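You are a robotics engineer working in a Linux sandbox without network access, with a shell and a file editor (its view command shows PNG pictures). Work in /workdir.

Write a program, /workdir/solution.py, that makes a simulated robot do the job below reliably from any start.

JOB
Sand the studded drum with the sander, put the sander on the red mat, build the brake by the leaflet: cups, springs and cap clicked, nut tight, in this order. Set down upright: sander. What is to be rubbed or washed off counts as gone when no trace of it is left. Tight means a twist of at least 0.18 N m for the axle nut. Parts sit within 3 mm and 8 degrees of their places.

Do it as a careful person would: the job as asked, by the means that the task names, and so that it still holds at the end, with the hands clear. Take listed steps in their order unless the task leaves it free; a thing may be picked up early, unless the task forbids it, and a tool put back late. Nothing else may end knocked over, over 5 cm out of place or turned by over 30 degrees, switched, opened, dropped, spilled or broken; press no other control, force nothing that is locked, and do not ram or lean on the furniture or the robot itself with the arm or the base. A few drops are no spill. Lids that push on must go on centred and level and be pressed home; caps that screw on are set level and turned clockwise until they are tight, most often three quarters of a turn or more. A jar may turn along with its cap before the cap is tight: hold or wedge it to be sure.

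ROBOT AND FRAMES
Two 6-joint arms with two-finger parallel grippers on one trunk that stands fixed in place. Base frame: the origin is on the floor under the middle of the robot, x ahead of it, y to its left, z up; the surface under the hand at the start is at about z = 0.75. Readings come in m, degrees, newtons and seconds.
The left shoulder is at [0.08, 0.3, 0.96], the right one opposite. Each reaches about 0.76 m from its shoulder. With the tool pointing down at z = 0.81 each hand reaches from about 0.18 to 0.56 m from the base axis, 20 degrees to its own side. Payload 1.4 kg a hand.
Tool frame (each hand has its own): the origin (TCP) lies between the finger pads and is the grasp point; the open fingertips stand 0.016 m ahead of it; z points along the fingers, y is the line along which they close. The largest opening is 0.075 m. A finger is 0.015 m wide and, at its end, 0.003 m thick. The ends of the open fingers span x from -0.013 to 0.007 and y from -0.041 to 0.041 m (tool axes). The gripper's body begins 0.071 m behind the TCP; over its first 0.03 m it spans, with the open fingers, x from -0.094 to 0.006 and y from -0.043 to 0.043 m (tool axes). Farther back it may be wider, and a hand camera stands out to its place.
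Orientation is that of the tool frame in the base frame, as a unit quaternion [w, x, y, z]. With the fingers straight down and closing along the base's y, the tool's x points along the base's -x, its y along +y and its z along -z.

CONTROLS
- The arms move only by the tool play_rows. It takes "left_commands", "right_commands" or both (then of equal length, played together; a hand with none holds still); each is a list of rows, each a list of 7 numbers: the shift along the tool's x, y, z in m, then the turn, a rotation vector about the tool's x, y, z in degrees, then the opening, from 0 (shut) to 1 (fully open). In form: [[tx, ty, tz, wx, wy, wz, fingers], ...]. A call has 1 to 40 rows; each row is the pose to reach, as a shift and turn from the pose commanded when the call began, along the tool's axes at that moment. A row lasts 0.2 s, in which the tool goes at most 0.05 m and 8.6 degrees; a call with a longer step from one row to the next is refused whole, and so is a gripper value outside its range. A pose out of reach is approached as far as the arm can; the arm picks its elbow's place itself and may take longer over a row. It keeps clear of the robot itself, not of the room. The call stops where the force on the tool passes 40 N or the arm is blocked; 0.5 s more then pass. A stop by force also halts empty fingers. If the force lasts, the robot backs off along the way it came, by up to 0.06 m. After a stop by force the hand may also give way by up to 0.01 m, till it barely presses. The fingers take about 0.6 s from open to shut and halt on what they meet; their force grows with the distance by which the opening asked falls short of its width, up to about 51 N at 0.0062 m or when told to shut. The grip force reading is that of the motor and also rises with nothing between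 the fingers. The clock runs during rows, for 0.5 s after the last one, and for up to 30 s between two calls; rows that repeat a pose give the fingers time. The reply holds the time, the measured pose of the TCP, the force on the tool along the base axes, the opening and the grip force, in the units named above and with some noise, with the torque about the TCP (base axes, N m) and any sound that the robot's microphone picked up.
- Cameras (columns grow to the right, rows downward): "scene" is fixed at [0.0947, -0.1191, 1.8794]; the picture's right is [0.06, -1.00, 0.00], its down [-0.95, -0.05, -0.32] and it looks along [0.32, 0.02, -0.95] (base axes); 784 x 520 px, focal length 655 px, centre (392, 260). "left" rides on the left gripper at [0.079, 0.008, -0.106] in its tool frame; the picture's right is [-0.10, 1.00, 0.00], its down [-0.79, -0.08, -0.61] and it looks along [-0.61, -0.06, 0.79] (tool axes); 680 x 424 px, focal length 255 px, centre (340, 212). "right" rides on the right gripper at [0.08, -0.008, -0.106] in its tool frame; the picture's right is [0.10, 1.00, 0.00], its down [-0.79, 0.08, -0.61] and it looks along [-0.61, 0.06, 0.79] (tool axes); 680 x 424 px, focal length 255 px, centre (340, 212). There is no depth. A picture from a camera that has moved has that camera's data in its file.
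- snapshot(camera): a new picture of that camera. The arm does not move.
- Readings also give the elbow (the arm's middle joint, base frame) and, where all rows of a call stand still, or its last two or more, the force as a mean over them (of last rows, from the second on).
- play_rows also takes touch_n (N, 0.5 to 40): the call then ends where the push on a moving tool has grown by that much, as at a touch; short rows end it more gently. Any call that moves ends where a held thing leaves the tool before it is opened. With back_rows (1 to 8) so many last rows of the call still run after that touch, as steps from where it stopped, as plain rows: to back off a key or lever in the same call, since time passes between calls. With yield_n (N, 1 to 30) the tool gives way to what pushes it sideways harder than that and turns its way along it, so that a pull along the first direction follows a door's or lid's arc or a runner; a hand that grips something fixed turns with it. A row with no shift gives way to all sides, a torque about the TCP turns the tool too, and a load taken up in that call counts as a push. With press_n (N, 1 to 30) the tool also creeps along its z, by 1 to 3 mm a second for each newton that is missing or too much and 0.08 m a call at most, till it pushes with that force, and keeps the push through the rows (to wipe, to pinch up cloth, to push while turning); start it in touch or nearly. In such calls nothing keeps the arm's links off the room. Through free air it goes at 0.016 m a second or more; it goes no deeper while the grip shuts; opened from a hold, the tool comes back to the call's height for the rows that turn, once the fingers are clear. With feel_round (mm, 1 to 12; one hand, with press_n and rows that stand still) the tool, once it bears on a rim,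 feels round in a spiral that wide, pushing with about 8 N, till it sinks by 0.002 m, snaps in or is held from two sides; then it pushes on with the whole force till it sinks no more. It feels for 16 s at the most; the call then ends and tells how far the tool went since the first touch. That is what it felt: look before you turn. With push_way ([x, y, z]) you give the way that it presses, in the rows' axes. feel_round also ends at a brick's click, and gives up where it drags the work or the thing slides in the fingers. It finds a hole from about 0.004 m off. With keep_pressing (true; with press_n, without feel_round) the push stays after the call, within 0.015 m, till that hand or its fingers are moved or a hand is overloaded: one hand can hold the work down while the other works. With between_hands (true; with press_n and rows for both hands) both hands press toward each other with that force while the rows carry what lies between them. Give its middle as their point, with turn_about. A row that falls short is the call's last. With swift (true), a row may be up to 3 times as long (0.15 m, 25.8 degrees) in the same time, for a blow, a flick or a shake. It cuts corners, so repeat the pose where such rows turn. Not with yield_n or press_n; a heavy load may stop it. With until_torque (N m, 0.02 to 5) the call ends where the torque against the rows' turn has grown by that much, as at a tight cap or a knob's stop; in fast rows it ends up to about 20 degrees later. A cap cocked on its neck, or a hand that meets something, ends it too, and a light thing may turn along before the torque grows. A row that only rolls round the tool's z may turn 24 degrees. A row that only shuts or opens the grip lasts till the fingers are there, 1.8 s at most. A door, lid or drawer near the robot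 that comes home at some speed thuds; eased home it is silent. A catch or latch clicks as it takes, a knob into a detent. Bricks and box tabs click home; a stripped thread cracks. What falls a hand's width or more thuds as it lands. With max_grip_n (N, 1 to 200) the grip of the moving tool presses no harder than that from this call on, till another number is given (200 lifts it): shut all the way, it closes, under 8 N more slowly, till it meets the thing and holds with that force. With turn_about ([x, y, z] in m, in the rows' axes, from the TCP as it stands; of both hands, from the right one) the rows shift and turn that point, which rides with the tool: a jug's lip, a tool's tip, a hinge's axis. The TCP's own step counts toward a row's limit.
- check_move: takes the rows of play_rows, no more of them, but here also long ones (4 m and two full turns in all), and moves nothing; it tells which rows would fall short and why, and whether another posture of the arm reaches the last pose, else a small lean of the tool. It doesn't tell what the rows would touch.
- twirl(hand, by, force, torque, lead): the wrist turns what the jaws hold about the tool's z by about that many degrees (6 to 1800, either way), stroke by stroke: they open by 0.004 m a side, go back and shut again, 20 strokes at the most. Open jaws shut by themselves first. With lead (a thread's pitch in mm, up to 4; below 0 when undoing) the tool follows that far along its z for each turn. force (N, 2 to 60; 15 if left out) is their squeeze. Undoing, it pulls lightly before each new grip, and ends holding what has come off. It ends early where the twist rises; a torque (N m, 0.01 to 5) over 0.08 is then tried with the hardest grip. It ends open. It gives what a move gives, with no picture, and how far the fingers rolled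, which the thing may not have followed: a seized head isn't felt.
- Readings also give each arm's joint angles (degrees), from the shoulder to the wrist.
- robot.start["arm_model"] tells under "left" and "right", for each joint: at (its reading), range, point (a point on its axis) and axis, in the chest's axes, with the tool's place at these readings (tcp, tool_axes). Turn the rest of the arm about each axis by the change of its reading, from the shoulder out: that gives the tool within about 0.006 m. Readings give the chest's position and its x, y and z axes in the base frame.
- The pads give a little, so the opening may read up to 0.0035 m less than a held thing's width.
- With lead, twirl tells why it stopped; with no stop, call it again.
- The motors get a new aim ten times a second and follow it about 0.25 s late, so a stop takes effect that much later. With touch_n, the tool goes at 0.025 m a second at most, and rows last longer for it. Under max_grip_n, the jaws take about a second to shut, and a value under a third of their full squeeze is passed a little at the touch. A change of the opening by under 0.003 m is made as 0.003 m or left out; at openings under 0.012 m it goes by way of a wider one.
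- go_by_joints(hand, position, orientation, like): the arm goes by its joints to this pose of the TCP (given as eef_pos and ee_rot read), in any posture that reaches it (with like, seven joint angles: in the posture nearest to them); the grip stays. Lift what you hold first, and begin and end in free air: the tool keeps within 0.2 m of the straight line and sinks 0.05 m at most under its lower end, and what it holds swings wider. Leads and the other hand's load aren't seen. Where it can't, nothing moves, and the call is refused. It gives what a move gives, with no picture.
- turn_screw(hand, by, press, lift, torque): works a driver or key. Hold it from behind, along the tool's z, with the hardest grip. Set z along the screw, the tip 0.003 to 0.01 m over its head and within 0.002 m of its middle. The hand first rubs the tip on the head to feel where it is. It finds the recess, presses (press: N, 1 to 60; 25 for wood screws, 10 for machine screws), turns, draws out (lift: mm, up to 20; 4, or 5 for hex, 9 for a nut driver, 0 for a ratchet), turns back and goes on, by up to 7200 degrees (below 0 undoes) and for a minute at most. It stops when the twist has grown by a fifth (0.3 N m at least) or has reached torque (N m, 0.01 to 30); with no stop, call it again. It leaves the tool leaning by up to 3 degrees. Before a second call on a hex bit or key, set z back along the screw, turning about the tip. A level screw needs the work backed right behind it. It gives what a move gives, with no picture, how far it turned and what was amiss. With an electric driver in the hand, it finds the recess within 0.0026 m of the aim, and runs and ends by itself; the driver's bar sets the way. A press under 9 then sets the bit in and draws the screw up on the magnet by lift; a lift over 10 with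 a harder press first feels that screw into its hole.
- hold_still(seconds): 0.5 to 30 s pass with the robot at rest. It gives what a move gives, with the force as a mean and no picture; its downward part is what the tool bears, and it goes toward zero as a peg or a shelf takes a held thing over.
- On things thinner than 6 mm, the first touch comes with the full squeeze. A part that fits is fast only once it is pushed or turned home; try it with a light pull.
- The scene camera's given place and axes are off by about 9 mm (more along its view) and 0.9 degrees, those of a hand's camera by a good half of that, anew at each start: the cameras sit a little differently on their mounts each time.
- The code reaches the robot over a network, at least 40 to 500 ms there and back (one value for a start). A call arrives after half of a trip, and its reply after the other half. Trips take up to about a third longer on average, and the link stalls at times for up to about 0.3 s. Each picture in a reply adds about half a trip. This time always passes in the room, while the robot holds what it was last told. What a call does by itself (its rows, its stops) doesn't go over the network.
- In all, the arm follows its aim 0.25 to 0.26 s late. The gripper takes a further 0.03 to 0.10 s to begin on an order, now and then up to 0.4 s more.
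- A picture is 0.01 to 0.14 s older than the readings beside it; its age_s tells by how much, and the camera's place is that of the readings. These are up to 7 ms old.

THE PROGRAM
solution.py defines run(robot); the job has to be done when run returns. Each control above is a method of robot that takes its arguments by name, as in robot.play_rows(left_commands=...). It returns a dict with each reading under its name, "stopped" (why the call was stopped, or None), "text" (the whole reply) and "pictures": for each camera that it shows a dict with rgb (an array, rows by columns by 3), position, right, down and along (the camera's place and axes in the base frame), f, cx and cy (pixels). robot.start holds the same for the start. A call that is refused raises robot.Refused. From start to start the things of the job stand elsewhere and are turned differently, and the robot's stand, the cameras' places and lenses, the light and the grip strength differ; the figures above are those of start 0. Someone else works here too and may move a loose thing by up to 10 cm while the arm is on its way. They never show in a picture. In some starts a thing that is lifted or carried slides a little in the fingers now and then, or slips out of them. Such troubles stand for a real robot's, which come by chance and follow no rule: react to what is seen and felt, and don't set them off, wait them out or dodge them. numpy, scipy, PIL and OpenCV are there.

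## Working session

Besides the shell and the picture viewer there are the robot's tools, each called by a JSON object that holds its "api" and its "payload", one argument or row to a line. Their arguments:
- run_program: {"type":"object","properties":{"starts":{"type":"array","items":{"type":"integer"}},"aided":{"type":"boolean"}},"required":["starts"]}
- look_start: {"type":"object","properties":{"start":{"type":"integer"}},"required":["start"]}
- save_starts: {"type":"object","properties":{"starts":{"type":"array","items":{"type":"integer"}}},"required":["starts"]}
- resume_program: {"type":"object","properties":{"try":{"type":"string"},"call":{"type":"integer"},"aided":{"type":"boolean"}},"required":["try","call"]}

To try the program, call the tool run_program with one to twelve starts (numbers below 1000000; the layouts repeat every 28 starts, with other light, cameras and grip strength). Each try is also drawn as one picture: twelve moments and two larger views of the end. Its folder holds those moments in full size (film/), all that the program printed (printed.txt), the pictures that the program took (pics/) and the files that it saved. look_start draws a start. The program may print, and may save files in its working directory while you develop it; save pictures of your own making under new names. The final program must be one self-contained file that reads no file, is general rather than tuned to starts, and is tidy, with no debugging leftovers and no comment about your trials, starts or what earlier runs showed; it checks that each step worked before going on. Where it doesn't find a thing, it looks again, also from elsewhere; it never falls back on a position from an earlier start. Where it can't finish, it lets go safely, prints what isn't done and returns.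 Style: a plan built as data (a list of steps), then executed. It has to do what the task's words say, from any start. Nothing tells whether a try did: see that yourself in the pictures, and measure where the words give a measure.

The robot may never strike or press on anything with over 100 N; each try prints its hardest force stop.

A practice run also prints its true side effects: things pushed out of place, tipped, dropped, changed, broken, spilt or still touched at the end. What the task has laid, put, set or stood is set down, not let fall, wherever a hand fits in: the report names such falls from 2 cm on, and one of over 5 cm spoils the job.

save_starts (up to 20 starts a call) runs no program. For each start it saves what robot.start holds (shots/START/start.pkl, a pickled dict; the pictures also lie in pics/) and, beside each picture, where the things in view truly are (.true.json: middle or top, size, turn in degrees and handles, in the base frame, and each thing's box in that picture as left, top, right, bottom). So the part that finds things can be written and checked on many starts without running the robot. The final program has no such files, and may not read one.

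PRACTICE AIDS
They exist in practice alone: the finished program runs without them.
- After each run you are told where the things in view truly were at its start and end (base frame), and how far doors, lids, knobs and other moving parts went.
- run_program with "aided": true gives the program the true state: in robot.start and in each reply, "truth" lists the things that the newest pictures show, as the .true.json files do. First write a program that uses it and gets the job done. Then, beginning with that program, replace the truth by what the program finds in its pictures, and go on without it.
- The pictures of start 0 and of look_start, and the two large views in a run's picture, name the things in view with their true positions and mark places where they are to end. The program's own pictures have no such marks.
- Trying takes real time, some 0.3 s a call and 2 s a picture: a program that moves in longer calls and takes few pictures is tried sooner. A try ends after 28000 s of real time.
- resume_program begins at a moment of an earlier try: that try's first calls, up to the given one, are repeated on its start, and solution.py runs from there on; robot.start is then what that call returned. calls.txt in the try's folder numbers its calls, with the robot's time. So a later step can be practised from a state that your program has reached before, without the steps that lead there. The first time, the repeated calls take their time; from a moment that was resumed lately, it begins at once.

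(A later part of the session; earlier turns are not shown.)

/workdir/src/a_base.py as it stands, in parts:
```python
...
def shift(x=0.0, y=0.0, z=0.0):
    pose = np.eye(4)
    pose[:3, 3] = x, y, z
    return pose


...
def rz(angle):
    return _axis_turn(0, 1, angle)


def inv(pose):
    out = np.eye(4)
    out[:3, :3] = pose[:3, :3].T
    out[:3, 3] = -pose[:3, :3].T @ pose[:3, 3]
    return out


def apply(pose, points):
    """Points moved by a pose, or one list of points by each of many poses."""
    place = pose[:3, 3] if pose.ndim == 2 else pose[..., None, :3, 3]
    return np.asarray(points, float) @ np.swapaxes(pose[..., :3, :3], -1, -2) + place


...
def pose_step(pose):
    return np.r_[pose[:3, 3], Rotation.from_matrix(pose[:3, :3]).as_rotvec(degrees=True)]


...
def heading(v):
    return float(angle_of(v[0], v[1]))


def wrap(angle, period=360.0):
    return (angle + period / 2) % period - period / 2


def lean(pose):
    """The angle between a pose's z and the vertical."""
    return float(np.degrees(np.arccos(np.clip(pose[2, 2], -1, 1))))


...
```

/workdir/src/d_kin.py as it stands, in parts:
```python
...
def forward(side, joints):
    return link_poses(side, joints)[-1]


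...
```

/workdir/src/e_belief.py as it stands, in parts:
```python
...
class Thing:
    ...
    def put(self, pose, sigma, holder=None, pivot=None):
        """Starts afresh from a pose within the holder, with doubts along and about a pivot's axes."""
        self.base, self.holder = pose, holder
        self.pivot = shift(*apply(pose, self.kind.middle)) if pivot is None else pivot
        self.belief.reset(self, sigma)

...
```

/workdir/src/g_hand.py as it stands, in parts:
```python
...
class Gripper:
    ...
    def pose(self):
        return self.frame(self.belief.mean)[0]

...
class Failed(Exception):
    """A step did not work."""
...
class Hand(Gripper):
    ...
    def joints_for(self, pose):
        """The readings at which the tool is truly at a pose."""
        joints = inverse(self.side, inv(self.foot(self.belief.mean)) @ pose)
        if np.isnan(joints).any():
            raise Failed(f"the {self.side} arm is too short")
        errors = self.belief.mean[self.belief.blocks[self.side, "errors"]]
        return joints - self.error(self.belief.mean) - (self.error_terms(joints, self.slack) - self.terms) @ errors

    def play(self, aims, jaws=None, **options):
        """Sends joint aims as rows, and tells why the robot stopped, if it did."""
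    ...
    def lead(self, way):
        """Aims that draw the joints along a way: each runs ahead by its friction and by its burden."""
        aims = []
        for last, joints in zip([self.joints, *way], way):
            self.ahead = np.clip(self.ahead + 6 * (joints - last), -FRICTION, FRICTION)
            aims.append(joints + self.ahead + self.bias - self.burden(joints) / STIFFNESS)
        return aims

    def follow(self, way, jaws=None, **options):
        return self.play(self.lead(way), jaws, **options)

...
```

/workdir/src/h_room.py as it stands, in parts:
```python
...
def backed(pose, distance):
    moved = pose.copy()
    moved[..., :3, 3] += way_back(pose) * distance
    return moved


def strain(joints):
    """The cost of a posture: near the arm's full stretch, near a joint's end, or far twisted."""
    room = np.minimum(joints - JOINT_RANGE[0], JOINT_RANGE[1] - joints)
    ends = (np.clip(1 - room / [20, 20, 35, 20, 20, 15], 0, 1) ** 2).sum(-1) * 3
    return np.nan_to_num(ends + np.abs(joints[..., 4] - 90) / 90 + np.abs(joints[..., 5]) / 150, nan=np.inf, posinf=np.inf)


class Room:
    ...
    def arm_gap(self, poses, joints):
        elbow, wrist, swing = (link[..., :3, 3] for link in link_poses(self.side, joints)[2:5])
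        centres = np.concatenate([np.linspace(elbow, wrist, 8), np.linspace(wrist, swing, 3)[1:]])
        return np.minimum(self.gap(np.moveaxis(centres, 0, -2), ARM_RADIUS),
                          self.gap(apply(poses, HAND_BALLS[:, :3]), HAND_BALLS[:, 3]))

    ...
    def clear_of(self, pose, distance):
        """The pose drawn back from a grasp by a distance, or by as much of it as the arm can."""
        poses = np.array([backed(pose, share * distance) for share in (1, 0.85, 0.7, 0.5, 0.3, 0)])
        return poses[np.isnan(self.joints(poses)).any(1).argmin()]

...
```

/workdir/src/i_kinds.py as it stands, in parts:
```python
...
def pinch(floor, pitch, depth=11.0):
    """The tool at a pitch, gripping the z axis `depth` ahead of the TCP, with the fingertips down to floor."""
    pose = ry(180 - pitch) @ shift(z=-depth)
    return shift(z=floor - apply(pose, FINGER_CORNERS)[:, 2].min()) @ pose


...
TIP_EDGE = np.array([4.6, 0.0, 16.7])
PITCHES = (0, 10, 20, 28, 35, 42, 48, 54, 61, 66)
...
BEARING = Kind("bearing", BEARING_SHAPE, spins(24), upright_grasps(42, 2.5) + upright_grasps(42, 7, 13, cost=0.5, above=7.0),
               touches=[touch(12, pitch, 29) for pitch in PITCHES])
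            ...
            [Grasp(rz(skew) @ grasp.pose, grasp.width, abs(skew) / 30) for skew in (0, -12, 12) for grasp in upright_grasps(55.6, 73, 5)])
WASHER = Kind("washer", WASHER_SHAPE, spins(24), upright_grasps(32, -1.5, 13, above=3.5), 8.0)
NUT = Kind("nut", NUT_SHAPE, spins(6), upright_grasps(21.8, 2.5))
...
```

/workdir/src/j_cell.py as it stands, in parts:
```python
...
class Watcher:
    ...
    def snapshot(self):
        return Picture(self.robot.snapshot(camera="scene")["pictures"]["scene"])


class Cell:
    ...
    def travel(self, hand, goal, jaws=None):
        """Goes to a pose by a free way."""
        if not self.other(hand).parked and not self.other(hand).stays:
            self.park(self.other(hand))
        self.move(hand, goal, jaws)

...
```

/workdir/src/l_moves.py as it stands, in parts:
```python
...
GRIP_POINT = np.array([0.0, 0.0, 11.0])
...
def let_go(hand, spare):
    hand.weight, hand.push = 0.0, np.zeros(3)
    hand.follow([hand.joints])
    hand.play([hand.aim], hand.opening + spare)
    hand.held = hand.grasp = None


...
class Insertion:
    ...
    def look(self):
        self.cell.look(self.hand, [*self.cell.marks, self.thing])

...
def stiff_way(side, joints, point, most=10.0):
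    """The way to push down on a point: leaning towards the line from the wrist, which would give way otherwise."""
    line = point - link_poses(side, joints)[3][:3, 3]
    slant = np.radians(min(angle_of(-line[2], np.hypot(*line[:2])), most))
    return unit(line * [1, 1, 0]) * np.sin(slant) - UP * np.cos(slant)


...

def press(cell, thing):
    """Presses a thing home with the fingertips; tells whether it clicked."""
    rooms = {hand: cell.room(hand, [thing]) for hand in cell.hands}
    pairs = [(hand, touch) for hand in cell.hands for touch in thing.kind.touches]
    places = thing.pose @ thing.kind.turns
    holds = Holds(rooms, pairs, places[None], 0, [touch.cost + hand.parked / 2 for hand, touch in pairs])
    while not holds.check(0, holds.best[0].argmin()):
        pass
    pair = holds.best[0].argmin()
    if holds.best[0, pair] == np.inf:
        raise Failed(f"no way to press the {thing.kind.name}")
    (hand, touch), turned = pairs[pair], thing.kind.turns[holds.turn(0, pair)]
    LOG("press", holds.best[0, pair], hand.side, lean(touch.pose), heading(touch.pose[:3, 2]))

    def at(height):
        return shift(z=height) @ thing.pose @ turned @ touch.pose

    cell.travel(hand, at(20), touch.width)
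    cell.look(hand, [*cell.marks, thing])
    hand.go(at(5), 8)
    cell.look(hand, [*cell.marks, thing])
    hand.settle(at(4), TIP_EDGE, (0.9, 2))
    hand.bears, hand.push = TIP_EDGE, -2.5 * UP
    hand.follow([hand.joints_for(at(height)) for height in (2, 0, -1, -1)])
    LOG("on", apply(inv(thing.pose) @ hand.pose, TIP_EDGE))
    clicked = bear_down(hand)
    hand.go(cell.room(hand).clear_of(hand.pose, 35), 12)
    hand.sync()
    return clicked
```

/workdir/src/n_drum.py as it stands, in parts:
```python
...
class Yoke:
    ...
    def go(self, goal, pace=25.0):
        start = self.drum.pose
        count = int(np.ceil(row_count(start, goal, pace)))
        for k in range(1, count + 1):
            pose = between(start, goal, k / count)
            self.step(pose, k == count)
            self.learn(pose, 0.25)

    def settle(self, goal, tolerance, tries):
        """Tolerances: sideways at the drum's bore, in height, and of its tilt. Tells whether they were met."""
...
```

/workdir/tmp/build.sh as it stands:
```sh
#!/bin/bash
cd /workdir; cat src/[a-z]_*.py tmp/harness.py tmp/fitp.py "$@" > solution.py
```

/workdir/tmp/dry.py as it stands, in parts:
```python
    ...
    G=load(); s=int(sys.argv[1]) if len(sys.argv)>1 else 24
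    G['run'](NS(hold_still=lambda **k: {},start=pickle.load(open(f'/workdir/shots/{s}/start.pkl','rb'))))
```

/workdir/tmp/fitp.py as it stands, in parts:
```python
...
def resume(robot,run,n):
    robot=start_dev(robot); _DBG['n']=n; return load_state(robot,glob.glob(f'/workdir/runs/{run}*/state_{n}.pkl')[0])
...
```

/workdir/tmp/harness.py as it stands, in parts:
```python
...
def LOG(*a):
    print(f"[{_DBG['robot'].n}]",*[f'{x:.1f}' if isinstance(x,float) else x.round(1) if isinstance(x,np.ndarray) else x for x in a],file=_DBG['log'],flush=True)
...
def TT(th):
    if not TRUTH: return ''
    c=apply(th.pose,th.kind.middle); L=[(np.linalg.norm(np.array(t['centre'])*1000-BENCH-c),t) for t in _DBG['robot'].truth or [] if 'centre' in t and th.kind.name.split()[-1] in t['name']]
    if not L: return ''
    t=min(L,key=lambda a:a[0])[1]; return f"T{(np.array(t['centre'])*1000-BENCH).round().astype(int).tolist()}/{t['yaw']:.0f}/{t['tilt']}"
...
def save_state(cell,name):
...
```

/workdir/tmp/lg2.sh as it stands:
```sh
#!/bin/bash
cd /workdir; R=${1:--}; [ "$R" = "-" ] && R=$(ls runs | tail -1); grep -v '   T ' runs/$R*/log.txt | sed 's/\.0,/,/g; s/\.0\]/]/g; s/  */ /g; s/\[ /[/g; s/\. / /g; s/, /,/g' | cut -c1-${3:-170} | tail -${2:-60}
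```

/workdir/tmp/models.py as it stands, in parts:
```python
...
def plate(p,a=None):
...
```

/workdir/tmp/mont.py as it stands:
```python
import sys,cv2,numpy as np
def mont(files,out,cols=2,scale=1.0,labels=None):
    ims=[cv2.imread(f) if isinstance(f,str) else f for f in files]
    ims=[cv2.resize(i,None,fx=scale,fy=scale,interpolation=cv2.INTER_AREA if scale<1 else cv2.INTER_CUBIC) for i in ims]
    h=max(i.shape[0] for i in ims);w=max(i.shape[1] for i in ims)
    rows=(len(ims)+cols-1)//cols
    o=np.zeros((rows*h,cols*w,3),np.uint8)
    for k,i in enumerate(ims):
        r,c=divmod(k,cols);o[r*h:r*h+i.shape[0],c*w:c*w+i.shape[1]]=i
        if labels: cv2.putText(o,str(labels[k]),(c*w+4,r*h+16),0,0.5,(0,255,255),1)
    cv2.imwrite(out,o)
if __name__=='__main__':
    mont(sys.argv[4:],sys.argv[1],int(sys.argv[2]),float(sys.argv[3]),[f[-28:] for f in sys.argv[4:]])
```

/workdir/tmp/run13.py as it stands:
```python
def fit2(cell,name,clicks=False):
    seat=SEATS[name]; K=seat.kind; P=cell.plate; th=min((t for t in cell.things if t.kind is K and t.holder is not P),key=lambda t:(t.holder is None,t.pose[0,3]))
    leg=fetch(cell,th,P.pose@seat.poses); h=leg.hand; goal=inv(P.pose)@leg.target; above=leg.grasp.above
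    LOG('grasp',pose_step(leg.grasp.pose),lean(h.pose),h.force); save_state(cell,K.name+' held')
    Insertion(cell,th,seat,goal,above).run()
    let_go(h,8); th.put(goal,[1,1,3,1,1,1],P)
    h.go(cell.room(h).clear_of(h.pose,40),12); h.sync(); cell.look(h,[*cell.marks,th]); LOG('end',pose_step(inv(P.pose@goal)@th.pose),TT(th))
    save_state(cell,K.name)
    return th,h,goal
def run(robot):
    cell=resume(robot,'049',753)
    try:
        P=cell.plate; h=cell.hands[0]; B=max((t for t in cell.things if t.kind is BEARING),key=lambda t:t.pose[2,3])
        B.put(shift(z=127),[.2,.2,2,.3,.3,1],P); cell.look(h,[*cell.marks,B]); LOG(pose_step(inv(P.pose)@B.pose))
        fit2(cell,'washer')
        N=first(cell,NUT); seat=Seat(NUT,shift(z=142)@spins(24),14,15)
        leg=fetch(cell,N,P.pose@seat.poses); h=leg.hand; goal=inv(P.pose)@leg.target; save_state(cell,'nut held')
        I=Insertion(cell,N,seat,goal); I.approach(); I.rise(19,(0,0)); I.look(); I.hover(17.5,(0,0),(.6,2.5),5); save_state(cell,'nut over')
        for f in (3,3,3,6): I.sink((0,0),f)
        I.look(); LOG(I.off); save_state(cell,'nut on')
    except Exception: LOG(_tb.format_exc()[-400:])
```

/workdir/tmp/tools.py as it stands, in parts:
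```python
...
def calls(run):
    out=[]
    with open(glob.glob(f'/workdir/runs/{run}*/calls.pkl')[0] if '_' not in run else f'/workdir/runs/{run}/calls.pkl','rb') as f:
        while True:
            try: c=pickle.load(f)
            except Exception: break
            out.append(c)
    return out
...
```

View /workdir/tmp/m1.png

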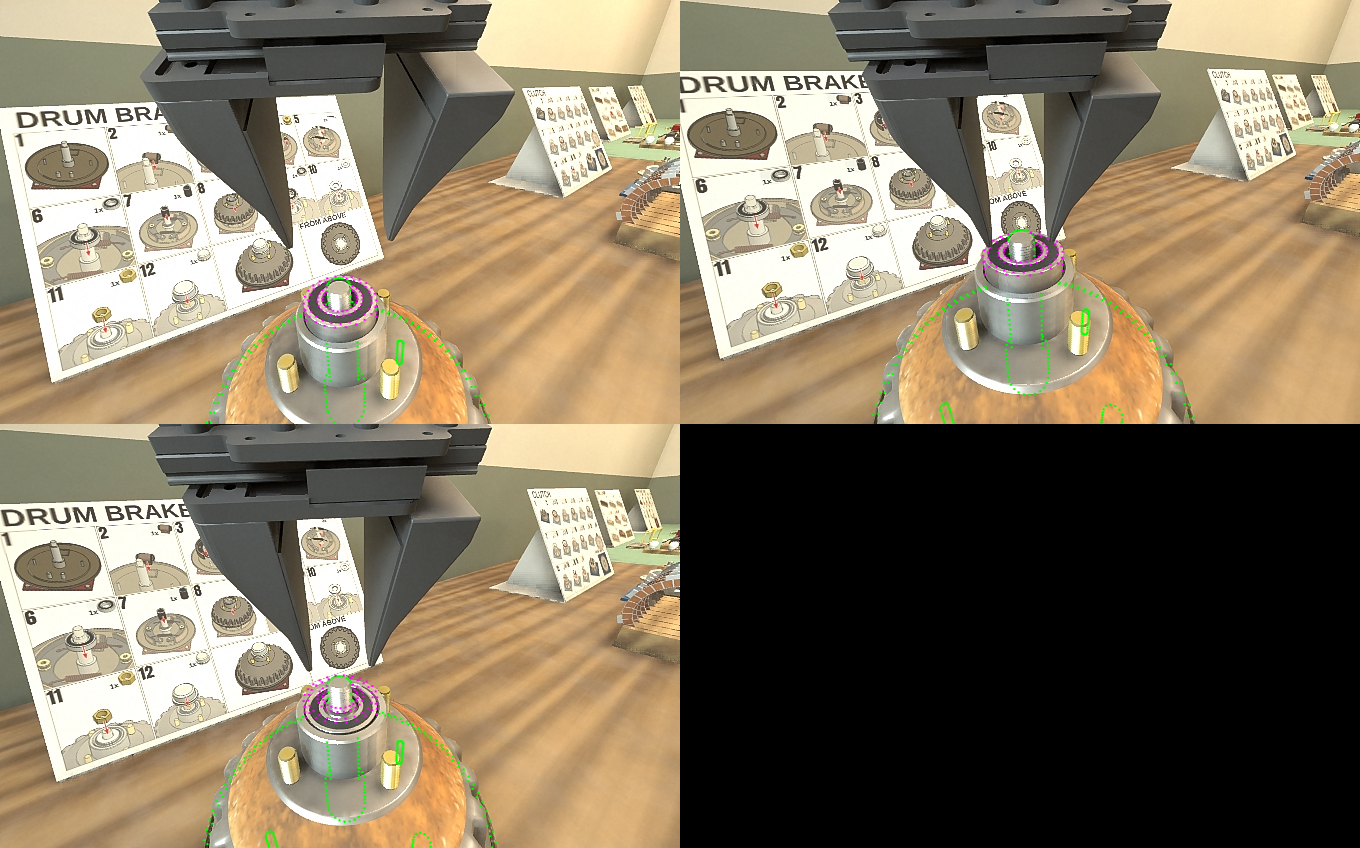

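```bash
cd /workdir; tmp/e <<'EOF'
from tools import *
C=calls('049')
for i,(n,kw,r) in enumerate([c for c in C if c[0]!='overlay']):
    if 26<=i<=38 and isinstance(r,dict) and 'left_eef_pos' in r: print(i,n,np.round(np.array(r['left_eef_pos'])*1000,1),r['left_ft_force'],r['left_opening'],(r.get('stopped') or '')[:30],r['clock'])
EOF
```

```text
27 play_rows [542.4  76.5 919.6] [-6.5, 2.7, -0.8] 0.0288  895.4
29 play_rows [541.5  76.9 915.4] [0.8, -1.1, 6.7] 0.0288  897.1
30 play_rows [541.1  77.5 910.8] [1.3, -1.3, 5.3] 0.0288  898.8
31 play_rows [540.4  75.2 911.1] [1.8, -0.7, 2.0] 0.0288  900.7
32 play_rows [541.6  77.5 911.1] [-0.1, -0.6, 1.4] 0.0288  902.5
33 play_rows [542.2  76.  906.5] [-3.5, 1.6, 0.1] 0.0288  904.3
34 play_rows [539.9  78.3 911.9] [3.6, -1.6, -0.1] 0.0288  906.6
35 play_rows [536.3  77.6 905.6] [-1.4, 1.1, 3.0] 0.0288 stopped in row 7 (left hand):  908.5
36 play_rows [536.1  76.4 906.4] [2.3, -0.6, 3.8] 0.0288  909.4
37 play_rows [535.2  75.3 931.2] [-4.8, 1.9, -2.3] 0.0288  910.6
38 go_by_joints [536.4  74.7 936. ] [-3.5, 2.0, -1.9] 0.0288  911.4
```

```bash
cd /workdir; cat > tmp/run14.py <<'EOF'
def run(robot):
    cell=resume(robot,'049',738)
    try:
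        P=cell.plate; h=cell.hands[0]; B=max((t for t in cell.things if t.kind is BEARING),key=lambda t:t.pose[2,3])
        global bear_down
        bd=bear_down
        def bear_down(hand,forces=None):
            for f in (10,10,14,14,18,18,22,22,26,26,30,30):
                joints=hand.joints.copy(); way=stiff_way(hand.side,joints,apply(forward(hand.side,joints),hand.bears)); aims=[]
                for s in (6,6,f,f,f,f,f,4):
                    hand.push=s*way; aims+=hand.lead([joints])
                tr=hand.play(aims,swift=True); hand.snapshot()
                LOG(f,tr,apply(inv(P.pose)@hand.pose,TIP_EDGE),hand.force,[ (t['centre'],t['tilt'],t.get('foot_top_z')) for t in cell.robot.truth if 'bearing' in t['name']])
            hand.push=np.zeros(3)
        press(cell,B)
    except Exception: LOG(_tb.format_exc()[-400:])
EOF
tmp/build.sh tmp/run14.py
```

```text
(no output)
```

{"api": "resume_program", "payload": {
  "try": "runs/049_start24",
  "call": 738,
  "aided": true
}}

```text
start 24: the program ran to its end; ended at 927 s after 32 calls; force stops 0; side effects: none; picture: runs/051_start24/film.png
truly, at the start (base frame, m): sander middle [0.343, -0.138, 0.768], turned -103.0 degrees; studded drum middle [0.55, -0.166, 0.798], turned 51.0 degrees; red mat top [0.36, -0.27, 0.755], turned -90.0 degrees; wheel cylinder middle [0.366, 0.378, 0.763], turned 72.0 degrees; relined shoe middle [0.484, 0.415, 0.764], turned 77.0 degrees; wheel bearing middle [0.345, 0.108, 0.756], turned -36.0 degrees; relined shoe middle [0.422, 0.275, 0.764], turned -97.0 degrees; wheel bearing middle [0.406, 0.184, 0.756], turned 49.0 degrees; spacer tube middle [0.425, 0.061, 0.772], turned -174.0 degrees; axle washer middle [0.365, 0.035, 0.763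], turned -90.0 degrees; hold-down cup middle [0.533, 0.488, 0.756], turned -8.0 degrees; hold-down cup middle [0.375, 0.44, 0.756], turned -128.0 degrees; return spring middle [0.653, 0.217, 0.754], turned -140.0 degrees; return spring middle [0.625, 0.376, 0.754], turned -17.0 degrees; axle nut middle [0.384, -0.025, 0.756], turned -144.0 degrees; dust cap middle [0.639, 0.47, 0.765], turned 4.0 degrees
truly, at the end (base frame, m): sander middle [0.343, -0.138, 0.768], turned -103.0 degrees; studded drum middle [0.545, 0.07, 0.841], turned 50.0 degrees; red mat top [0.36, -0.27, 0.755], turned -90.0 degrees; wheel bearing middle [0.545, 0.07, 0.883], turned 30.0 degrees; axle washer middle [0.365, 0.035, 0.763], turned -90.0 degrees; axle nut middle [0.384, -0.025, 0.756], turned -144.0 degrees; cork-lined disc middle [0.455, -0.59, 0.819], turned 0.0 degrees; cork-lined disc middle [0.455, -0.56, 0.819], turned 0.0 degrees; cork-lined disc middle [0.455, -0.62, 0.819], turned 0.0 degrees; cork-lined disc middle [0.455, -0.53, 0.819], turned 0.0 degrees; steel disc middle [0.455, -0.65, 0.818], turned 90.0 degrees; cork-lined disc middle [0.455, -0.5, 0.819], turned 0.0 degrees; steel disc middle [0.455, -0.68, 0.818], turned 90.0 degrees; steel disc middle [0.455, -0.71, 0.818], turned 90.0 degrees; steel disc middle [0.455, -0.74, 0.818], turned -90.0 degrees; brake leaflet middle [0.834, 0.068, 0.883], turned -96.0 degrees
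```

```bash
cd /workdir; tmp/lg2.sh - 60 200
```

```text
[0] press 0.8 left 152.0 0.0
[2] look l drum:0.60/292 bearing:0.76/172 f0.82 s5.4 
[4] look l drum:0.59/283 bearing:0.76/173 f0.82 s3.1 
[6] on [-0.4 0.2 12.3]
[8] 10 None [-2.1 1.2 145.2] [-3.6 1.1 4.8] [([0.545,0.07,0.89],6,[0.881,0.898])]
[10] 10 None [-2.3 1.3 144.7] [-5.3 3.3 3.6] [([0.545,0.07,0.89],6,[0.881,0.898])]
[12] 14 None [-2.3 1 144.4] [-4.6 1.4 5.4] [([0.545,0.07,0.89],6,[0.881,0.898])]
[14] 14 None [-2.2 0.9 144.3] [3.2 -1.4 9.5] [([0.545,0.07,0.889],6,[0.881,0.898])]
[16] 18 None [-2.3 0.7 144.3] [2.7 -1 9.8] [([0.545,0.07,0.889],6,[0.88,0.898])]
[18] 18 None [-2.1 0.8 144.2] [0 0.4 5.9] [([0.545,0.07,0.889],6,[0.88,0.898])]
[20] 22 None [-1.6 1 138.8] [-4.8 1.4 6 ] [([0.545,0.07,0.884],3,[0.876,0.892])]
[22] 22 None [-1.2 0.8 138.4] [-4.5 1 8.6] [([0.545,0.07,0.884],2,[0.877,0.89])]
[24] 26 None [-1 0.5 137.6] [-7.6 3.3 4.6] [([0.545,0.07,0.883],1,[0.877,0.89])]
[26] 26 None [-0.5 -0 137.9] [-7.1 2.5 4.5] [([0.545,0.07,0.883],1,[0.877,0.89])]
[28] 30 stopped in row 8 (left hand): the arm was blocked (hand on something outside); the commanded pose is now the measured one [2.4 -0.6 140.6] [-0.1 0.2 1.1] [([0.545,0.07,0.883],1,[0.877,0.89])]
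[30] 30 stopped in row 6 (left hand): the arm was blocked (hand on something outside); the commanded pose is now the measured one [3.9 -2.2 139.3] [0.1 -0.3 2 ] [([0.545,0.07,0.883],1,[0.877,0.889])]
```

```bash
cd /workdir; tmp/e <<'EOF'
cut('src/l_moves.py','def bear_down(','def press(','''def bear_down(hand, forces):
    """Pushes down and lets up again, ever harder; tells whether something clicked."""
    start = hand.pose
    way = stiff_way(hand.side, hand.joints, apply(forward(hand.side, hand.joints), hand.bears))
    for force in forces:
        sunk = min(apply(hand.pose, hand.bears)[2] - apply(start, hand.bears)[2], 0)
        joints, aims = hand.joints_for(shift(z=sunk) @ start), []
        for strength in (6, 6, force, force, force, force, 3):
            hand.push = strength * way
            aims += hand.lead([joints])
        trouble = hand.play(aims, swift=True)
        LOG("bear", force, (trouble or "")[:60], hand.force, apply(hand.pose, hand.bears) - apply(start, hand.bears))
        if hand.reply.get("heard") or trouble:
            break
    clicked = hand.reply.get("heard") == "snap"
    hand.push = np.zeros(3)
    hand.follow([hand.joints] * 2)
    return clicked


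''')
sub('src/l_moves.py','def press(cell, thing):','def press(cell, thing, forces):')
sub('src/l_moves.py','clicked = bear_down(hand)','clicked = bear_down(hand, forces)')
sub('src/i_kinds.py','above=3.5)','above=4.0)')
cut('tmp/run13.py',"    cell=resume(robot,'049',753)","        fit2(cell,'washer')","""    cell=resume(robot,'048',714)
    try:
        P=cell.plate
        B,h,goal=fit2(cell,'bear2',True)
        press(cell,B,(14,20,25,28)); B.put(goal,[.2,.2,3,.5,.5,1],P); cell.look(h,[*cell.marks,B]); LOG('end',pose_step(inv(P.pose@goal)@B.pose),TT(B)); save_state(cell,'bear2')
""")
sub('tmp/run13.py',"    let_go(h,8); th.put(goal,[1,1,3,1,1,1],P)","""    if clicks: bear_down(h,(10,15,20,25))
    z=max((inv(P.pose@goal)@th.pose)[2,3],0) if clicks else 0
    let_go(h,8); th.put(shift(z=z)@goal,[1,1,2,2,2,1],P)""")
EOF
tmp/build.sh tmp/run13.py; python tmp/dry.py 24 | cut -c1-200 | tail -8 | grep -v sink
```

```text
[49] route nut 0.9 35 r5@[384 -25   0]:-0.1 r5@[544  70 142]:0.9
[56] took nut right off [-0.  0. -0. -0. -0.  0.] opening 20.8 [ 1.1 -0.8  0.4]
[58] route nut 1.0 4 r0@[384 -25  35]:0.0 r0@[544  70 142]:1.0
[67] [-0. -0. -2.]
```

{"api": "resume_program", "payload": {
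  "try": "runs/048_start24",
  "call": 714,
  "aided": true
}}

```text
start 24: the program ran to its end; ended at 994 s after 99 calls; force stops 0; side effects: br nut is still touched; picture: runs/052_start24/film.png
truly, at the start (base frame, m): sander middle [0.343, -0.138, 0.768], turned -103.0 degrees; studded drum middle [0.55, -0.166, 0.798], turned 51.0 degrees; red mat top [0.36, -0.27, 0.755], turned -90.0 degrees; wheel cylinder middle [0.366, 0.378, 0.763], turned 72.0 degrees; relined shoe middle [0.484, 0.415, 0.764], turned 77.0 degrees; wheel bearing middle [0.345, 0.108, 0.756], turned -36.0 degrees; relined shoe middle [0.422, 0.275, 0.764], turned -97.0 degrees; wheel bearing middle [0.406, 0.184, 0.756], turned 49.0 degrees; spacer tube middle [0.425, 0.061, 0.772], turned -174.0 degrees; axle washer middle [0.365, 0.035, 0.763], turned -90.0 degrees; hold-down cup middle [0.533, 0.488, 0.756], turned -8.0 degrees; hold-down cup middle [0.375, 0.44, 0.756], turned -128.0 degrees; return spring middle [0.653, 0.217, 0.754], turned -140.0 degrees; return spring middle [0.625, 0.376, 0.754], turned -17.0 degrees; axle nut middle [0.384, -0.025, 0.756], turned -144.0 degrees; dust cap middle [0.639, 0.47, 0.765], turned 4.0 degrees
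truly, at the end (base frame, m): sander middle [0.343, -0.138, 0.768], turned -103.0 degrees; studded drum middle [0.545, 0.07, 0.841], turned 50.0 degrees; red mat top [0.36, -0.27, 0.755], turned -90.0 degrees; wheel bearing middle [0.545, 0.07, 0.883], turned 31.0 degrees; axle washer middle [0.546, 0.07, 0.891], turned -91.0 degrees; axle nut middle [0.545, 0.07, 0.907], turned -149.0 degrees; dust cap middle [0.639, 0.47, 0.765], turned 4.0 degrees; brake leaflet middle [0.834, 0.068, 0.883], turned -96.0 degrees
```

```bash
cd /workdir; tmp/lg2.sh - 70 160
```

```text
[0] route bearing 1.4 80 l13@[406 184 0]:0.4 l13@[544 70 127]:1.0
[2] look l bearing:0.81/204 f0.76 s0.7 
[4] look l bearing:0.79/204 f0.78 s1.3 
[9] took bearing left off [0.1 0.1 -0 -0.1 0.1 0.1] opening 40.7 [1.9 -0.6 -0.7]
[11] look l bearing:0.79/194 f0.77 s0.8 
[11] route bearing 0.9 6 l0@[405 184 34]:0.0 l0@[544 70 127]:0.9
[11] grasp [-6.3 -0.1 24.4 0.1 152.5 0.2] 151.8 [0.7 -0.7 -2.8]
[11] saved bearing held 725
[13] look l drum:0.62/352 bearing:0.76/194 f0.80 s1.7 
[17] look l drum:0.56/246 bearing:0.75/170 f0.82 s1.6 
[21] sink [0 0.] 3.0 [0.6 0.1 7.8] [-0 -0.2 0.1] [-0.6 -0.1 6.7] T[545,70,141]/31/1 
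[22] bear 10 [-4.6 2 4.8] [-0 0.3 -1.1]
[23] bear 15 [-3.9 1.4 3.9] [-0.2 0.4 -1.1]
[24] bear 20 [-5.3 1.7 1.5] [-0.2 0 -3.6]
[25] bear 25 [-3.7 0.8 3.2] [0 0.2 -3.6]
[30] look l drum:0.58/311 bearing:0.79/167 f0.82 s1.7 
[30] end [-0.3 -0 6 -0 0.5 -0 ] T[545,70,139]/31/1
[30] saved bearing 744
[30] press 0.8 left 152.0 0.0
[32] look l drum:0.60/308 bearing:0.78/167 f0.82 s2.3 
[34] look l drum:0.59/290 bearing:0.78/155 f0.82 s1.9 
[35] on [-1.8 0.2 12.1]
[36] bear 14 [-4.2 0.5 5.7] [-0.1 0.3 -1.4]
[37] bear 20 [-3.8 1.1 -1.1] [-0.1 0 -2.7]
[38] bear 25 [-1.8 1.5 2.5] [0.5 0.2 -3.3]
[39] bear 28 [0.5 0.5 5 ] [1.2 -0.5 -6.5]
[42] look l drum:0.62/362 bearing:0.76/159 f0.82 s1.5 
[42] end [-0.1 -0 0.1 -0.1 -0 -0 ] T[545,70,133]/31/0
[42] saved bear2 756
[42] route washer 0.9 49 l3@[365 35 12]:-0.0 l3@[544 70 139]:1.0
[44] look l washer:0.80/100 f0.75 s1.0 
[46] look l washer:0.78/100 f0.78 s2.9 
[51] took washer left off [1.7 0.7 -0.1 -0.1 0.4 -0.3] opening 30.6 [-1.5 1.1 -0.3]
[53] look l washer:0.77/89 f0.77 s1.4 
[53] route washer 0.7 5 l0@[365 35 49]:0.0 l0@[544 70 139]:0.7
[53] grasp [-4.5 -0.2 16.2 0.2 152.2 0.6] 151.3 [-1.5 0 -2.3]
[53] saved washer held 767
[55] look l drum:0.61/331 washer:0.74/86 f0.81 s1.7 
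[59] look l drum:0.60/339 washer:0.75/86 f0.81 s1.7 
[60] sink [0 0.] 3.0 [-3.8 1.4 16.6] [0.5 0.8 0.2] [1 -1.3 6.4] T[541,72,157]/-90/3 
[61] sink [0 0.] 3.0 [-3.4 1.7 16 ] [0.3 0.1 -0.1] [1 -0.7 6.6] T[541,72,157]/-90/4 
[63] sink [0 0.] 3.0 [-3.1 1.3 15.5] [0.3 0.5 0.1] [2.8 -1.2 4.8] T[541,72,157]/-90/6 
[64] sink [0 0.] 3.0 [-2.5 1.3 14.6] [0.3 0.2 -0.2] [-1.2 0.9 9.6] T[542,72,157]/-91/7 
[66] sink [0 0.] 3.0 [0.3 -0 10 ] [0.1 0 0.1] [2.5 -1.5 0.5] T[545,70,151]/-91/11 
[67] sink [0.2 -0 ] 3.0 [0.4 0 1.8] [0.1 -0.1 -0.2] [-1.9 -0.4 1 ] T[545,70,143]/-91/9 
[68] sink [0.3 0 ] 3.0 [0.1 -0 2.2] [0.1 0.1 0 ] [-0.8 1.3 0.7] T[545,70,143]/-91/9 
[69] sink [0.1 -0 ] 6.0 [0.3 0.1 1.3] [-0.1 -0.1 -0.1] [0 -0.3 1.9] T[545,70,142]/-91/6 
[70] look l drum:0.57/289 washer:0.68/61 f0.82 s2.8 
[74] look l drum:0.61/350 washer:0.65/71 f0.83 s2.2 
[74] end [-0.2 0.3 0.4 0.1 -0.3 -0 ] T[546,70,141]/-91/0
[74] saved washer 788
[74] route nut 1.0 39 r5@[384 -25 0]:-0.1 r5@[544 70 142]:1.1
[77] look r nut:0.57/114 f0.75 s1.2 
[79] look r nut:0.44/114 f0.76 s2.9 
[82] took nut right off [1 -2 -0.2 0.2 0.2 0.3] opening 20.9 [-1.2 -0.1 1.6]
[84] look r nut:0.62/92 f0.74 s2.1 
[84] route nut 1.1 4 r0@[384 -22 37]:0.0 r0@[544 70 142]:1.1
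[84] saved nut held 798
[86] look r drum:0.53/321 nut:0.59/94 f0.80 s3.3 
[89] look r drum:0.49/326 nut:0.53/93 f0.80 s3.0 
[94] saved nut over 808
[95] sink [0 0] 3 [-1.8 -0.8 14.8] [-0.1 -0 -0 ] [2.4 1.3 4.8] T[541,67,163]/-149/6 
[96] sink [0 0] 3 [2.2 2 7.9] [0.3 -0.7 0.2] [1.1 1.8 6.2] T[545,70,157]/-149/0 
[97] sink [0 0] 3 [2.4 2.2 8.9] [0.7 -1 0.1] [3.1 4.8 3.8] T[545,70,157]/-149/0 
[98] sink [0 0] 6 [2.3 2.1 7.3] [0.6 -0.9 0.1] [1.3 1.8 7.9] T[545,70,157]/-149/0 
[99] look r drum:0.49/301 nut:0.56/94 f0.78 s3.1 
[99] [1.8 2.1 6.9]
[99] saved nut on 813
```

```bash
cd /workdir; cat tmp/ov.py | head -30; python tmp/ov.py - 77,79,84,89,99 2>&1 | tail -3
```

```text
import sys
from tools import *
def ov(run,ns=None,cols=4,size=300,which=-1,margin=25,out='tmp/m1.png',dots=True):
    C=calls(run); ims=[]; last=None
    for name,kw,r in C:
        if name=='snapshot': last=r
        if name=='overlay' and (ns is None or kw['n'] in ns):
            im=unpack(last['pictures'][kw['side']])['rgb'][...,::-1]; px=kw['px']
            k=[i for i,n in enumerate(kw['names']) if n!='plate' and len(px[i])] or [0]
            a=px[k[0]] if len(px[k[0]]) else np.array([[340,212.]]); a=a.clip(0,[680,424]); c=(a.min(0)+a.max(0))/2; r=np.ptp(a,axis=0).max()/2+margin; z=size/(2*r)
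            M=np.array([[-1/z,0,c[0]+r],[0,-1/z,c[1]+r]]); o=cv2.warpAffine(im.copy(),M,(size,size),flags=cv2.INTER_CUBIC|cv2.WARP_INVERSE_MAP)
            o=(255*(o/255.)**.8).astype(np.uint8)
            for i,p in enumerate(px if dots else []):
                for q in p: cv2.circle(o,tuple(((c+r-q)*z*16).round().astype(int).tolist()),9,[(0,255,0),(255,0,255),(255,255,0),(0,200,255)][i%4],-1,cv2.LINE_AA,4)
            cv2.putText(o,str(kw['n'])+('' if kw['good'] else ' BAD'),(3,14),0,.5,(0,255,255),1); ims.append(o)
    mont(ims,out,min(cols,len(ims)))
if __name__=='__main__':
    run=sys.argv[1] if sys.argv[1]!='-' else sorted(os.listdir('runs'))[-1]
    ov(run,[int(x) for x in sys.argv[2].split(',')] if len(sys.argv)>2 else None,**eval('dict('+(sys.argv[3] if len(sys.argv)>3 else '')+')'))
```

View /workdir/tmp/m1.png

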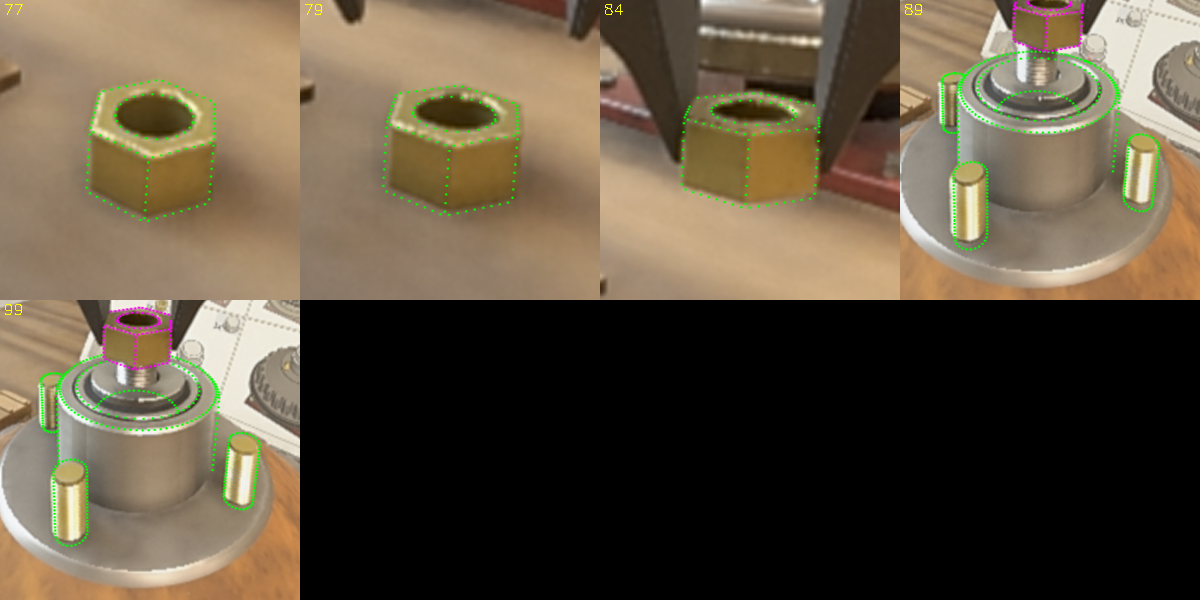

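```bash
cd /workdir; cat > src/o_nut.py <<'EOF'


# ---------------------------------------------------------------------------------------------
# The nut is run down in strokes: the leaning hand swings round the spindle like a spanner.
# ---------------------------------------------------------------------------------------------

NUT_SEAT, SPANNER_FLOOR, SPANNER_OPENING = 142.0, 145.5, 36.0


def spanner_plan(cell, nut):
    """The hand, its pose on the spindle's axis at the start of a stroke, and the stroke's length."""
    yaws, plans = np.arange(0, 360, 5), []
    for hand, pitch in itertools.product(cell.hands, PITCHES):
        room, poses = cell.room(hand, [nut]), rz(yaws) @ pinch(SPANNER_FLOOR, pitch)
        tools = cell.plate.pose @ poses
        costs = np.maximum(strain(room.joints(tools)), strain(room.joints(shift(z=6) @ tools)))
        reached = costs < np.inf
        costs[reached] += np.where(room.arm_gap(tools[reached], room.joints(tools[reached])) > 8, 0, np.inf)
        for stroke in (60, 120):
            worst = np.max([np.roll(costs, k) for k in range(-1, stroke // 5 + 2)], 0)
            plans.append((worst.min() - stroke / 120, hand, poses[worst.argmin()], stroke))
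    cost, *plan = min(plans, key=lambda plan: plan[0])
    if cost == np.inf:
        raise Failed("no hand can turn the nut")
    LOG("spanner", cost, plan[0].side, lean(plan[1]), heading(plan[1][:3, 2]), plan[2])
    return plan
EOF
cat > tmp/run14.py <<'EOF'
def run(robot):
    cell=resume(robot,'052',813); R=cell.robot
    try:
        P=cell.plate; h=next(h for h in cell.hands if h.held); N=h.held
        def tr(): return [(t['centre'],t['yaw'],t['tilt'],t.get('foot_top_z')) for t in R.truth if 'nut' in t['name']]
        yaw=heading((inv(P.pose)@N.pose)[:3,0])
        let_go(h,14); N.put(shift(z=151)@rz(yaw),[.2,.2,2,.5,.5,3],P); h.snapshot(); LOG(tr())
        h.go(cell.room(h).clear_of(h.pose,30),12); cell.look(h,[*cell.marks,N]); LOG(pose_step(inv(P.pose)@N.pose),tr()); save_state(cell,'nut free')
        h,start,stroke=spanner_plan(cell,N)
        at=lambda a:P.pose@rz(-a)@start
        cell.travel(h,backed(at(0),25),SPANNER_OPENING); cell.look(h,[*cell.marks,N]); h.go(at(0),8)
        for k in range(30):
            h.settle(at(0),GRIP_POINT,(1.5,2),2); h.play([h.aim],0); o=h.opening
            t=h.follow([h.joints_for(at(a)) for a in np.arange(6,stroke+1,6)],until_torque=.25)
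            a=wrap(heading((inv(P.pose)@at(0))[:3,1])-heading((inv(P.pose)@h.pose)[:3,1])); tq=h.torque; o2=h.opening
            h.snapshot(); LOG(k,o,o2,a,tq*10,h.force,(t or '')[:80],tr())
            if t: save_state(cell,'stop'); break
            h.play([h.aim],SPANNER_OPENING)
            h.follow([h.joints_for(at(a)) for a in np.arange(stroke-7.5,-1,-7.5)])
    except Exception: LOG(_tb.format_exc()[-400:])
EOF
tmp/build.sh tmp/run14.py; sed -i "s/G\['run'\](NS(hold_still/G['run'](NS(truth=[],hold_still/" tmp/dry.py; python tmp/dry.py 24 | cut -c1-200 | head
```

```text
[2] []
[4] [  0.    0.  151.    0.   -0.   30.3] []
[4] spanner -0.0 left 145.0 5.0 60
[10] 0 0.0 0.0 60.0 [-0.5  0.1  0.1] [1.1 1.8 0.4]  []
[14] 1 0.0 0.0 60.0 [-0.5  0.1  0.1] [1.1 1.8 0.4]  []
[18] 2 0.0 0.0 60.0 [-0.5  0.1  0.1] [1.1 1.8 0.4]  []
[22] 3 0.0 0.0 60.0 [-0.5  0.1  0.1] [1.1 1.8 0.4]  []
[26] 4 0.0 0.0 60.0 [-0.5  0.1  0.1] [1.1 1.8 0.4]  []
[30] 5 0.0 0.0 60.0 [-0.5  0.1  0.1] [1.1 1.8 0.4]  []
[34] 6 0.0 0.0 60.0 [-0.5  0.1  0.1] [1.1 1.8 0.4]  []
```

{"api": "resume_program", "payload": {
  "try": "runs/052_start24",
  "call": 813,
  "aided": true
}}

```text
start 24: the program ran to its end; ended at 1252 s after 178 calls; force stops 0; side effects: none; picture: runs/053_start24/film.png
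truly, at the start (base frame, m): sander middle [0.343, -0.138, 0.768], turned -103.0 degrees; studded drum middle [0.55, -0.166, 0.798], turned 51.0 degrees; red mat top [0.36, -0.27, 0.755], turned -90.0 degrees; wheel cylinder middle [0.366, 0.378, 0.763], turned 72.0 degrees; relined shoe middle [0.484, 0.415, 0.764], turned 77.0 degrees; wheel bearing middle [0.345, 0.108, 0.756], turned -36.0 degrees; relined shoe middle [0.422, 0.275, 0.764], turned -97.0 degrees; wheel bearing middle [0.406, 0.184, 0.756], turned 49.0 degrees; spacer tube middle [0.425, 0.061, 0.772], turned -174.0 degrees; axle washer middle [0.365, 0.035, 0.763], turned -90.0 degrees; hold-down cup middle [0.533, 0.488, 0.756], turned -8.0 degrees; hold-down cup middle [0.375, 0.44, 0.756], turned -128.0 degrees; return spring middle [0.653, 0.217, 0.754], turned -140.0 degrees; return spring middle [0.625, 0.376, 0.754], turned -17.0 degrees; axle nut middle [0.384, -0.025, 0.756], turned -144.0 degrees; dust cap middle [0.639, 0.47, 0.765], turned 4.0 degrees
truly, at the end (base frame, m): sander middle [0.343, -0.138, 0.768], turned -103.0 degrees; studded drum middle [0.545, 0.07, 0.841], turned 50.0 degrees; red mat top [0.36, -0.27, 0.755], turned -90.0 degrees; wheel bearing middle [0.545, 0.07, 0.883], turned 31.0 degrees; axle washer middle [0.546, 0.07, 0.891], turned -95.0 degrees; axle nut middle [0.545, 0.07, 0.899], turned -156.0 degrees; cork-lined disc middle [0.455, -0.59, 0.819], turned 0.0 degrees; cork-lined disc middle [0.455, -0.56, 0.819], turned 0.0 degrees; cork-lined disc middle [0.455, -0.62, 0.819], turned 0.0 degrees; cork-lined disc middle [0.455, -0.53, 0.819], turned 0.0 degrees; steel disc middle [0.455, -0.65, 0.818], turned 90.0 degrees; cork-lined disc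 middle [0.455, -0.5, 0.819], turned 0.0 degrees; steel disc middle [0.455, -0.68, 0.818], turned 90.0 degrees; steel disc middle [0.455, -0.71, 0.818], turned 90.0 degrees; steel disc middle [0.455, -0.74, 0.818], turned -90.0 degrees; brake leaflet middle [0.834, 0.068, 0.883], turned -96.0 degrees
```

```bash
cd /workdir; tmp/lg2.sh - 70 220
```

```text
[3] [([0.545,0.07,0.907],-149,0,[0.901,0.913])]
[5] look r drum:0.58/326 nut:0.50/114 f0.81 s2.5 
[5] [-0.1 0.2 150.9 -0 -0.1 30.9] [([0.545,0.07,0.907],-149,0,[0.901,0.913])]
[5] saved nut free 818
[5] spanner -0.0 left 145.0 5.0 60
[8] look l drum:0.44/338 nut:0.61/130 f0.83 s2.5 
[14] 0 24.2 24.2 59.8 [-0.5 1.5 0.7] [-4.6 -0.3 -0.8] [([0.545,0.07,0.907],151,0,[0.901,0.913])]
[21] 1 24.2 24.2 59.7 [0.1 0.2 0.8] [-4.3 0 -1.7] [([0.545,0.07,0.907],92,0,[0.901,0.913])]
[26] 2 24.2 24.2 59.6 [-0.7 2.9 1.1] [-0.4 0.6 -0.3] [([0.545,0.07,0.906],32,0,[0.9,0.912])]
[31] 3 24.2 24.2 59.4 [-2.4 0.5 0.5] [-2.6 2.1 -0.7] [([0.545,0.07,0.906],-27,0,[0.9,0.912])]
[38] 4 24.2 24.2 59.9 [-0.4 -0.7 0.5] [-7.2 1.6 0 ] [([0.545,0.07,0.906],-87,0,[0.9,0.912])]
[45] 5 24.2 24.2 59.8 [-0.7 -0.8 0.7] [0.9 -1.5 -0.7] [([0.545,0.07,0.906],-149,0,[0.899,0.912])]
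[50] 6 24.2 23.9 59.7 [-1.8 -0.6 1 ] [-3.4 1.3 -1.1] [([0.545,0.07,0.905],151,0,[0.899,0.911])]
[55] 7 24.2 24.2 59.3 [-0.3 2.2 0.9] [-2.7 0.4 -0.7] [([0.545,0.07,0.905],91,0,[0.899,0.911])]
[61] 8 24.2 24.2 59.8 [-0.7 0.1 0.9] [-4.2 0.8 -0.5] [([0.545,0.07,0.905],31,0,[0.899,0.911])]
[67] 9 24.2 24.2 59.4 [-1.3 2.4 0.5] [-3.6 1.2 -2 ] [([0.545,0.07,0.905],-28,0,[0.898,0.911])]
[72] 10 24.2 24.2 59.7 [-1.2 -1.4 0.8] [-6.9 1 -2.6] [([0.545,0.07,0.904],-88,0,[0.898,0.91])]
[77] 11 24.2 23.9 59.7 [-0.8 -0.1 0.2] [-0.8 0 0.3] [([0.545,0.07,0.904],-148,0,[0.898,0.91])]
[82] 12 24.2 24.2 59.4 [0 1.7 0.6] [-2.4 -0.1 -0.9] [([0.545,0.07,0.904],151,0,[0.898,0.91])]
[87] 13 24.2 23.9 59.6 [-0.9 -0.8 0.7] [-5.4 0.8 -1.5] [([0.545,0.07,0.904],91,0,[0.897,0.91])]
[92] 14 23.9 23.9 59.7 [0.7 0.4 1 ] [-5.1 0.7 -0.8] [([0.545,0.07,0.903],31,0,[0.897,0.909])]
[99] 15 24.2 24.2 59.8 [0.7 0.1 1.2] [-3.4 0.5 -0.5] [([0.545,0.07,0.903],-30,0,[0.897,0.909])]
[104] 16 23.9 23.9 59.2 [-0.4 1.6 0.5] [-4.2 1.9 -1.2] [([0.545,0.07,0.903],-90,0,[0.897,0.909])]
[109] 17 23.9 23.9 59.7 [-0.3 1.5 0.6] [-2.7 1.4 -1.7] [([0.545,0.07,0.903],-150,0,[0.896,0.909])]
[114] 18 24.2 24.2 59.4 [-0.9 -2.1 0.9] [-7.2 1.2 -1.1] [([0.545,0.07,0.902],151,0,[0.896,0.908])]
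[119] 19 24.2 23.9 59.7 [-1.8 -1 0.7] [-6.5 1.9 -3.1] [([0.545,0.07,0.902],91,0,[0.896,0.908])]
[126] 20 24.2 24.2 59.7 [0.4 -0.6 1.2] [-1.6 -0.9 0.7] [([0.545,0.07,0.902],31,0,[0.896,0.908])]
[133] 21 24.2 24.2 59.3 [0.5 -0.3 0.8] [-3.5 -0.2 -0.8] [([0.545,0.07,0.902],-29,0,[0.896,0.908])]
[139] 22 24.2 24.2 59.7 [-0.8 -0.7 0.5] [-3.6 0.8 -2.2] [([0.545,0.07,0.901],-89,0,[0.895,0.907])]
[144] 23 24.2 23.9 59.3 [-1.5 -1.5 0.8] [-7.6 1 -0.5] [([0.545,0.07,0.901],-150,0,[0.895,0.907])]
[149] 24 23.9 23.9 59.7 [-1.3 -0.6 0.8] [-6 1.4 -0.7] [([0.545,0.07,0.901],149,0,[0.895,0.907])]
[156] 25 24.2 24.2 59.3 [0.9 0.7 0.6] [-1.1 -0.4 -0.2] [([0.545,0.07,0.901],90,0,[0.894,0.907])]
[161] 26 23.9 23.9 59.6 [-1.5 0.1 0.6] [-5.8 2.2 -1.6] [([0.545,0.07,0.9],29,0,[0.894,0.906])]
[166] 27 23.9 23.9 59.8 [-0.6 0.7 0.6] [1.4 -1.1 -0.2] [([0.545,0.07,0.9],-33,0,[0.894,0.906])]
[171] 28 23.7 23.7 59.6 [-0.6 1.2 0.6] [-1.9 -0.4 -0.7] [([0.545,0.07,0.9],-95,0,[0.894,0.906])]
[176] 29 23.7 23.5 59.7 [-0.7 -1 1 ] [-6.5 1.9 -3.1] [([0.545,0.07,0.899],-156,0,[0.893,0.905])]
```

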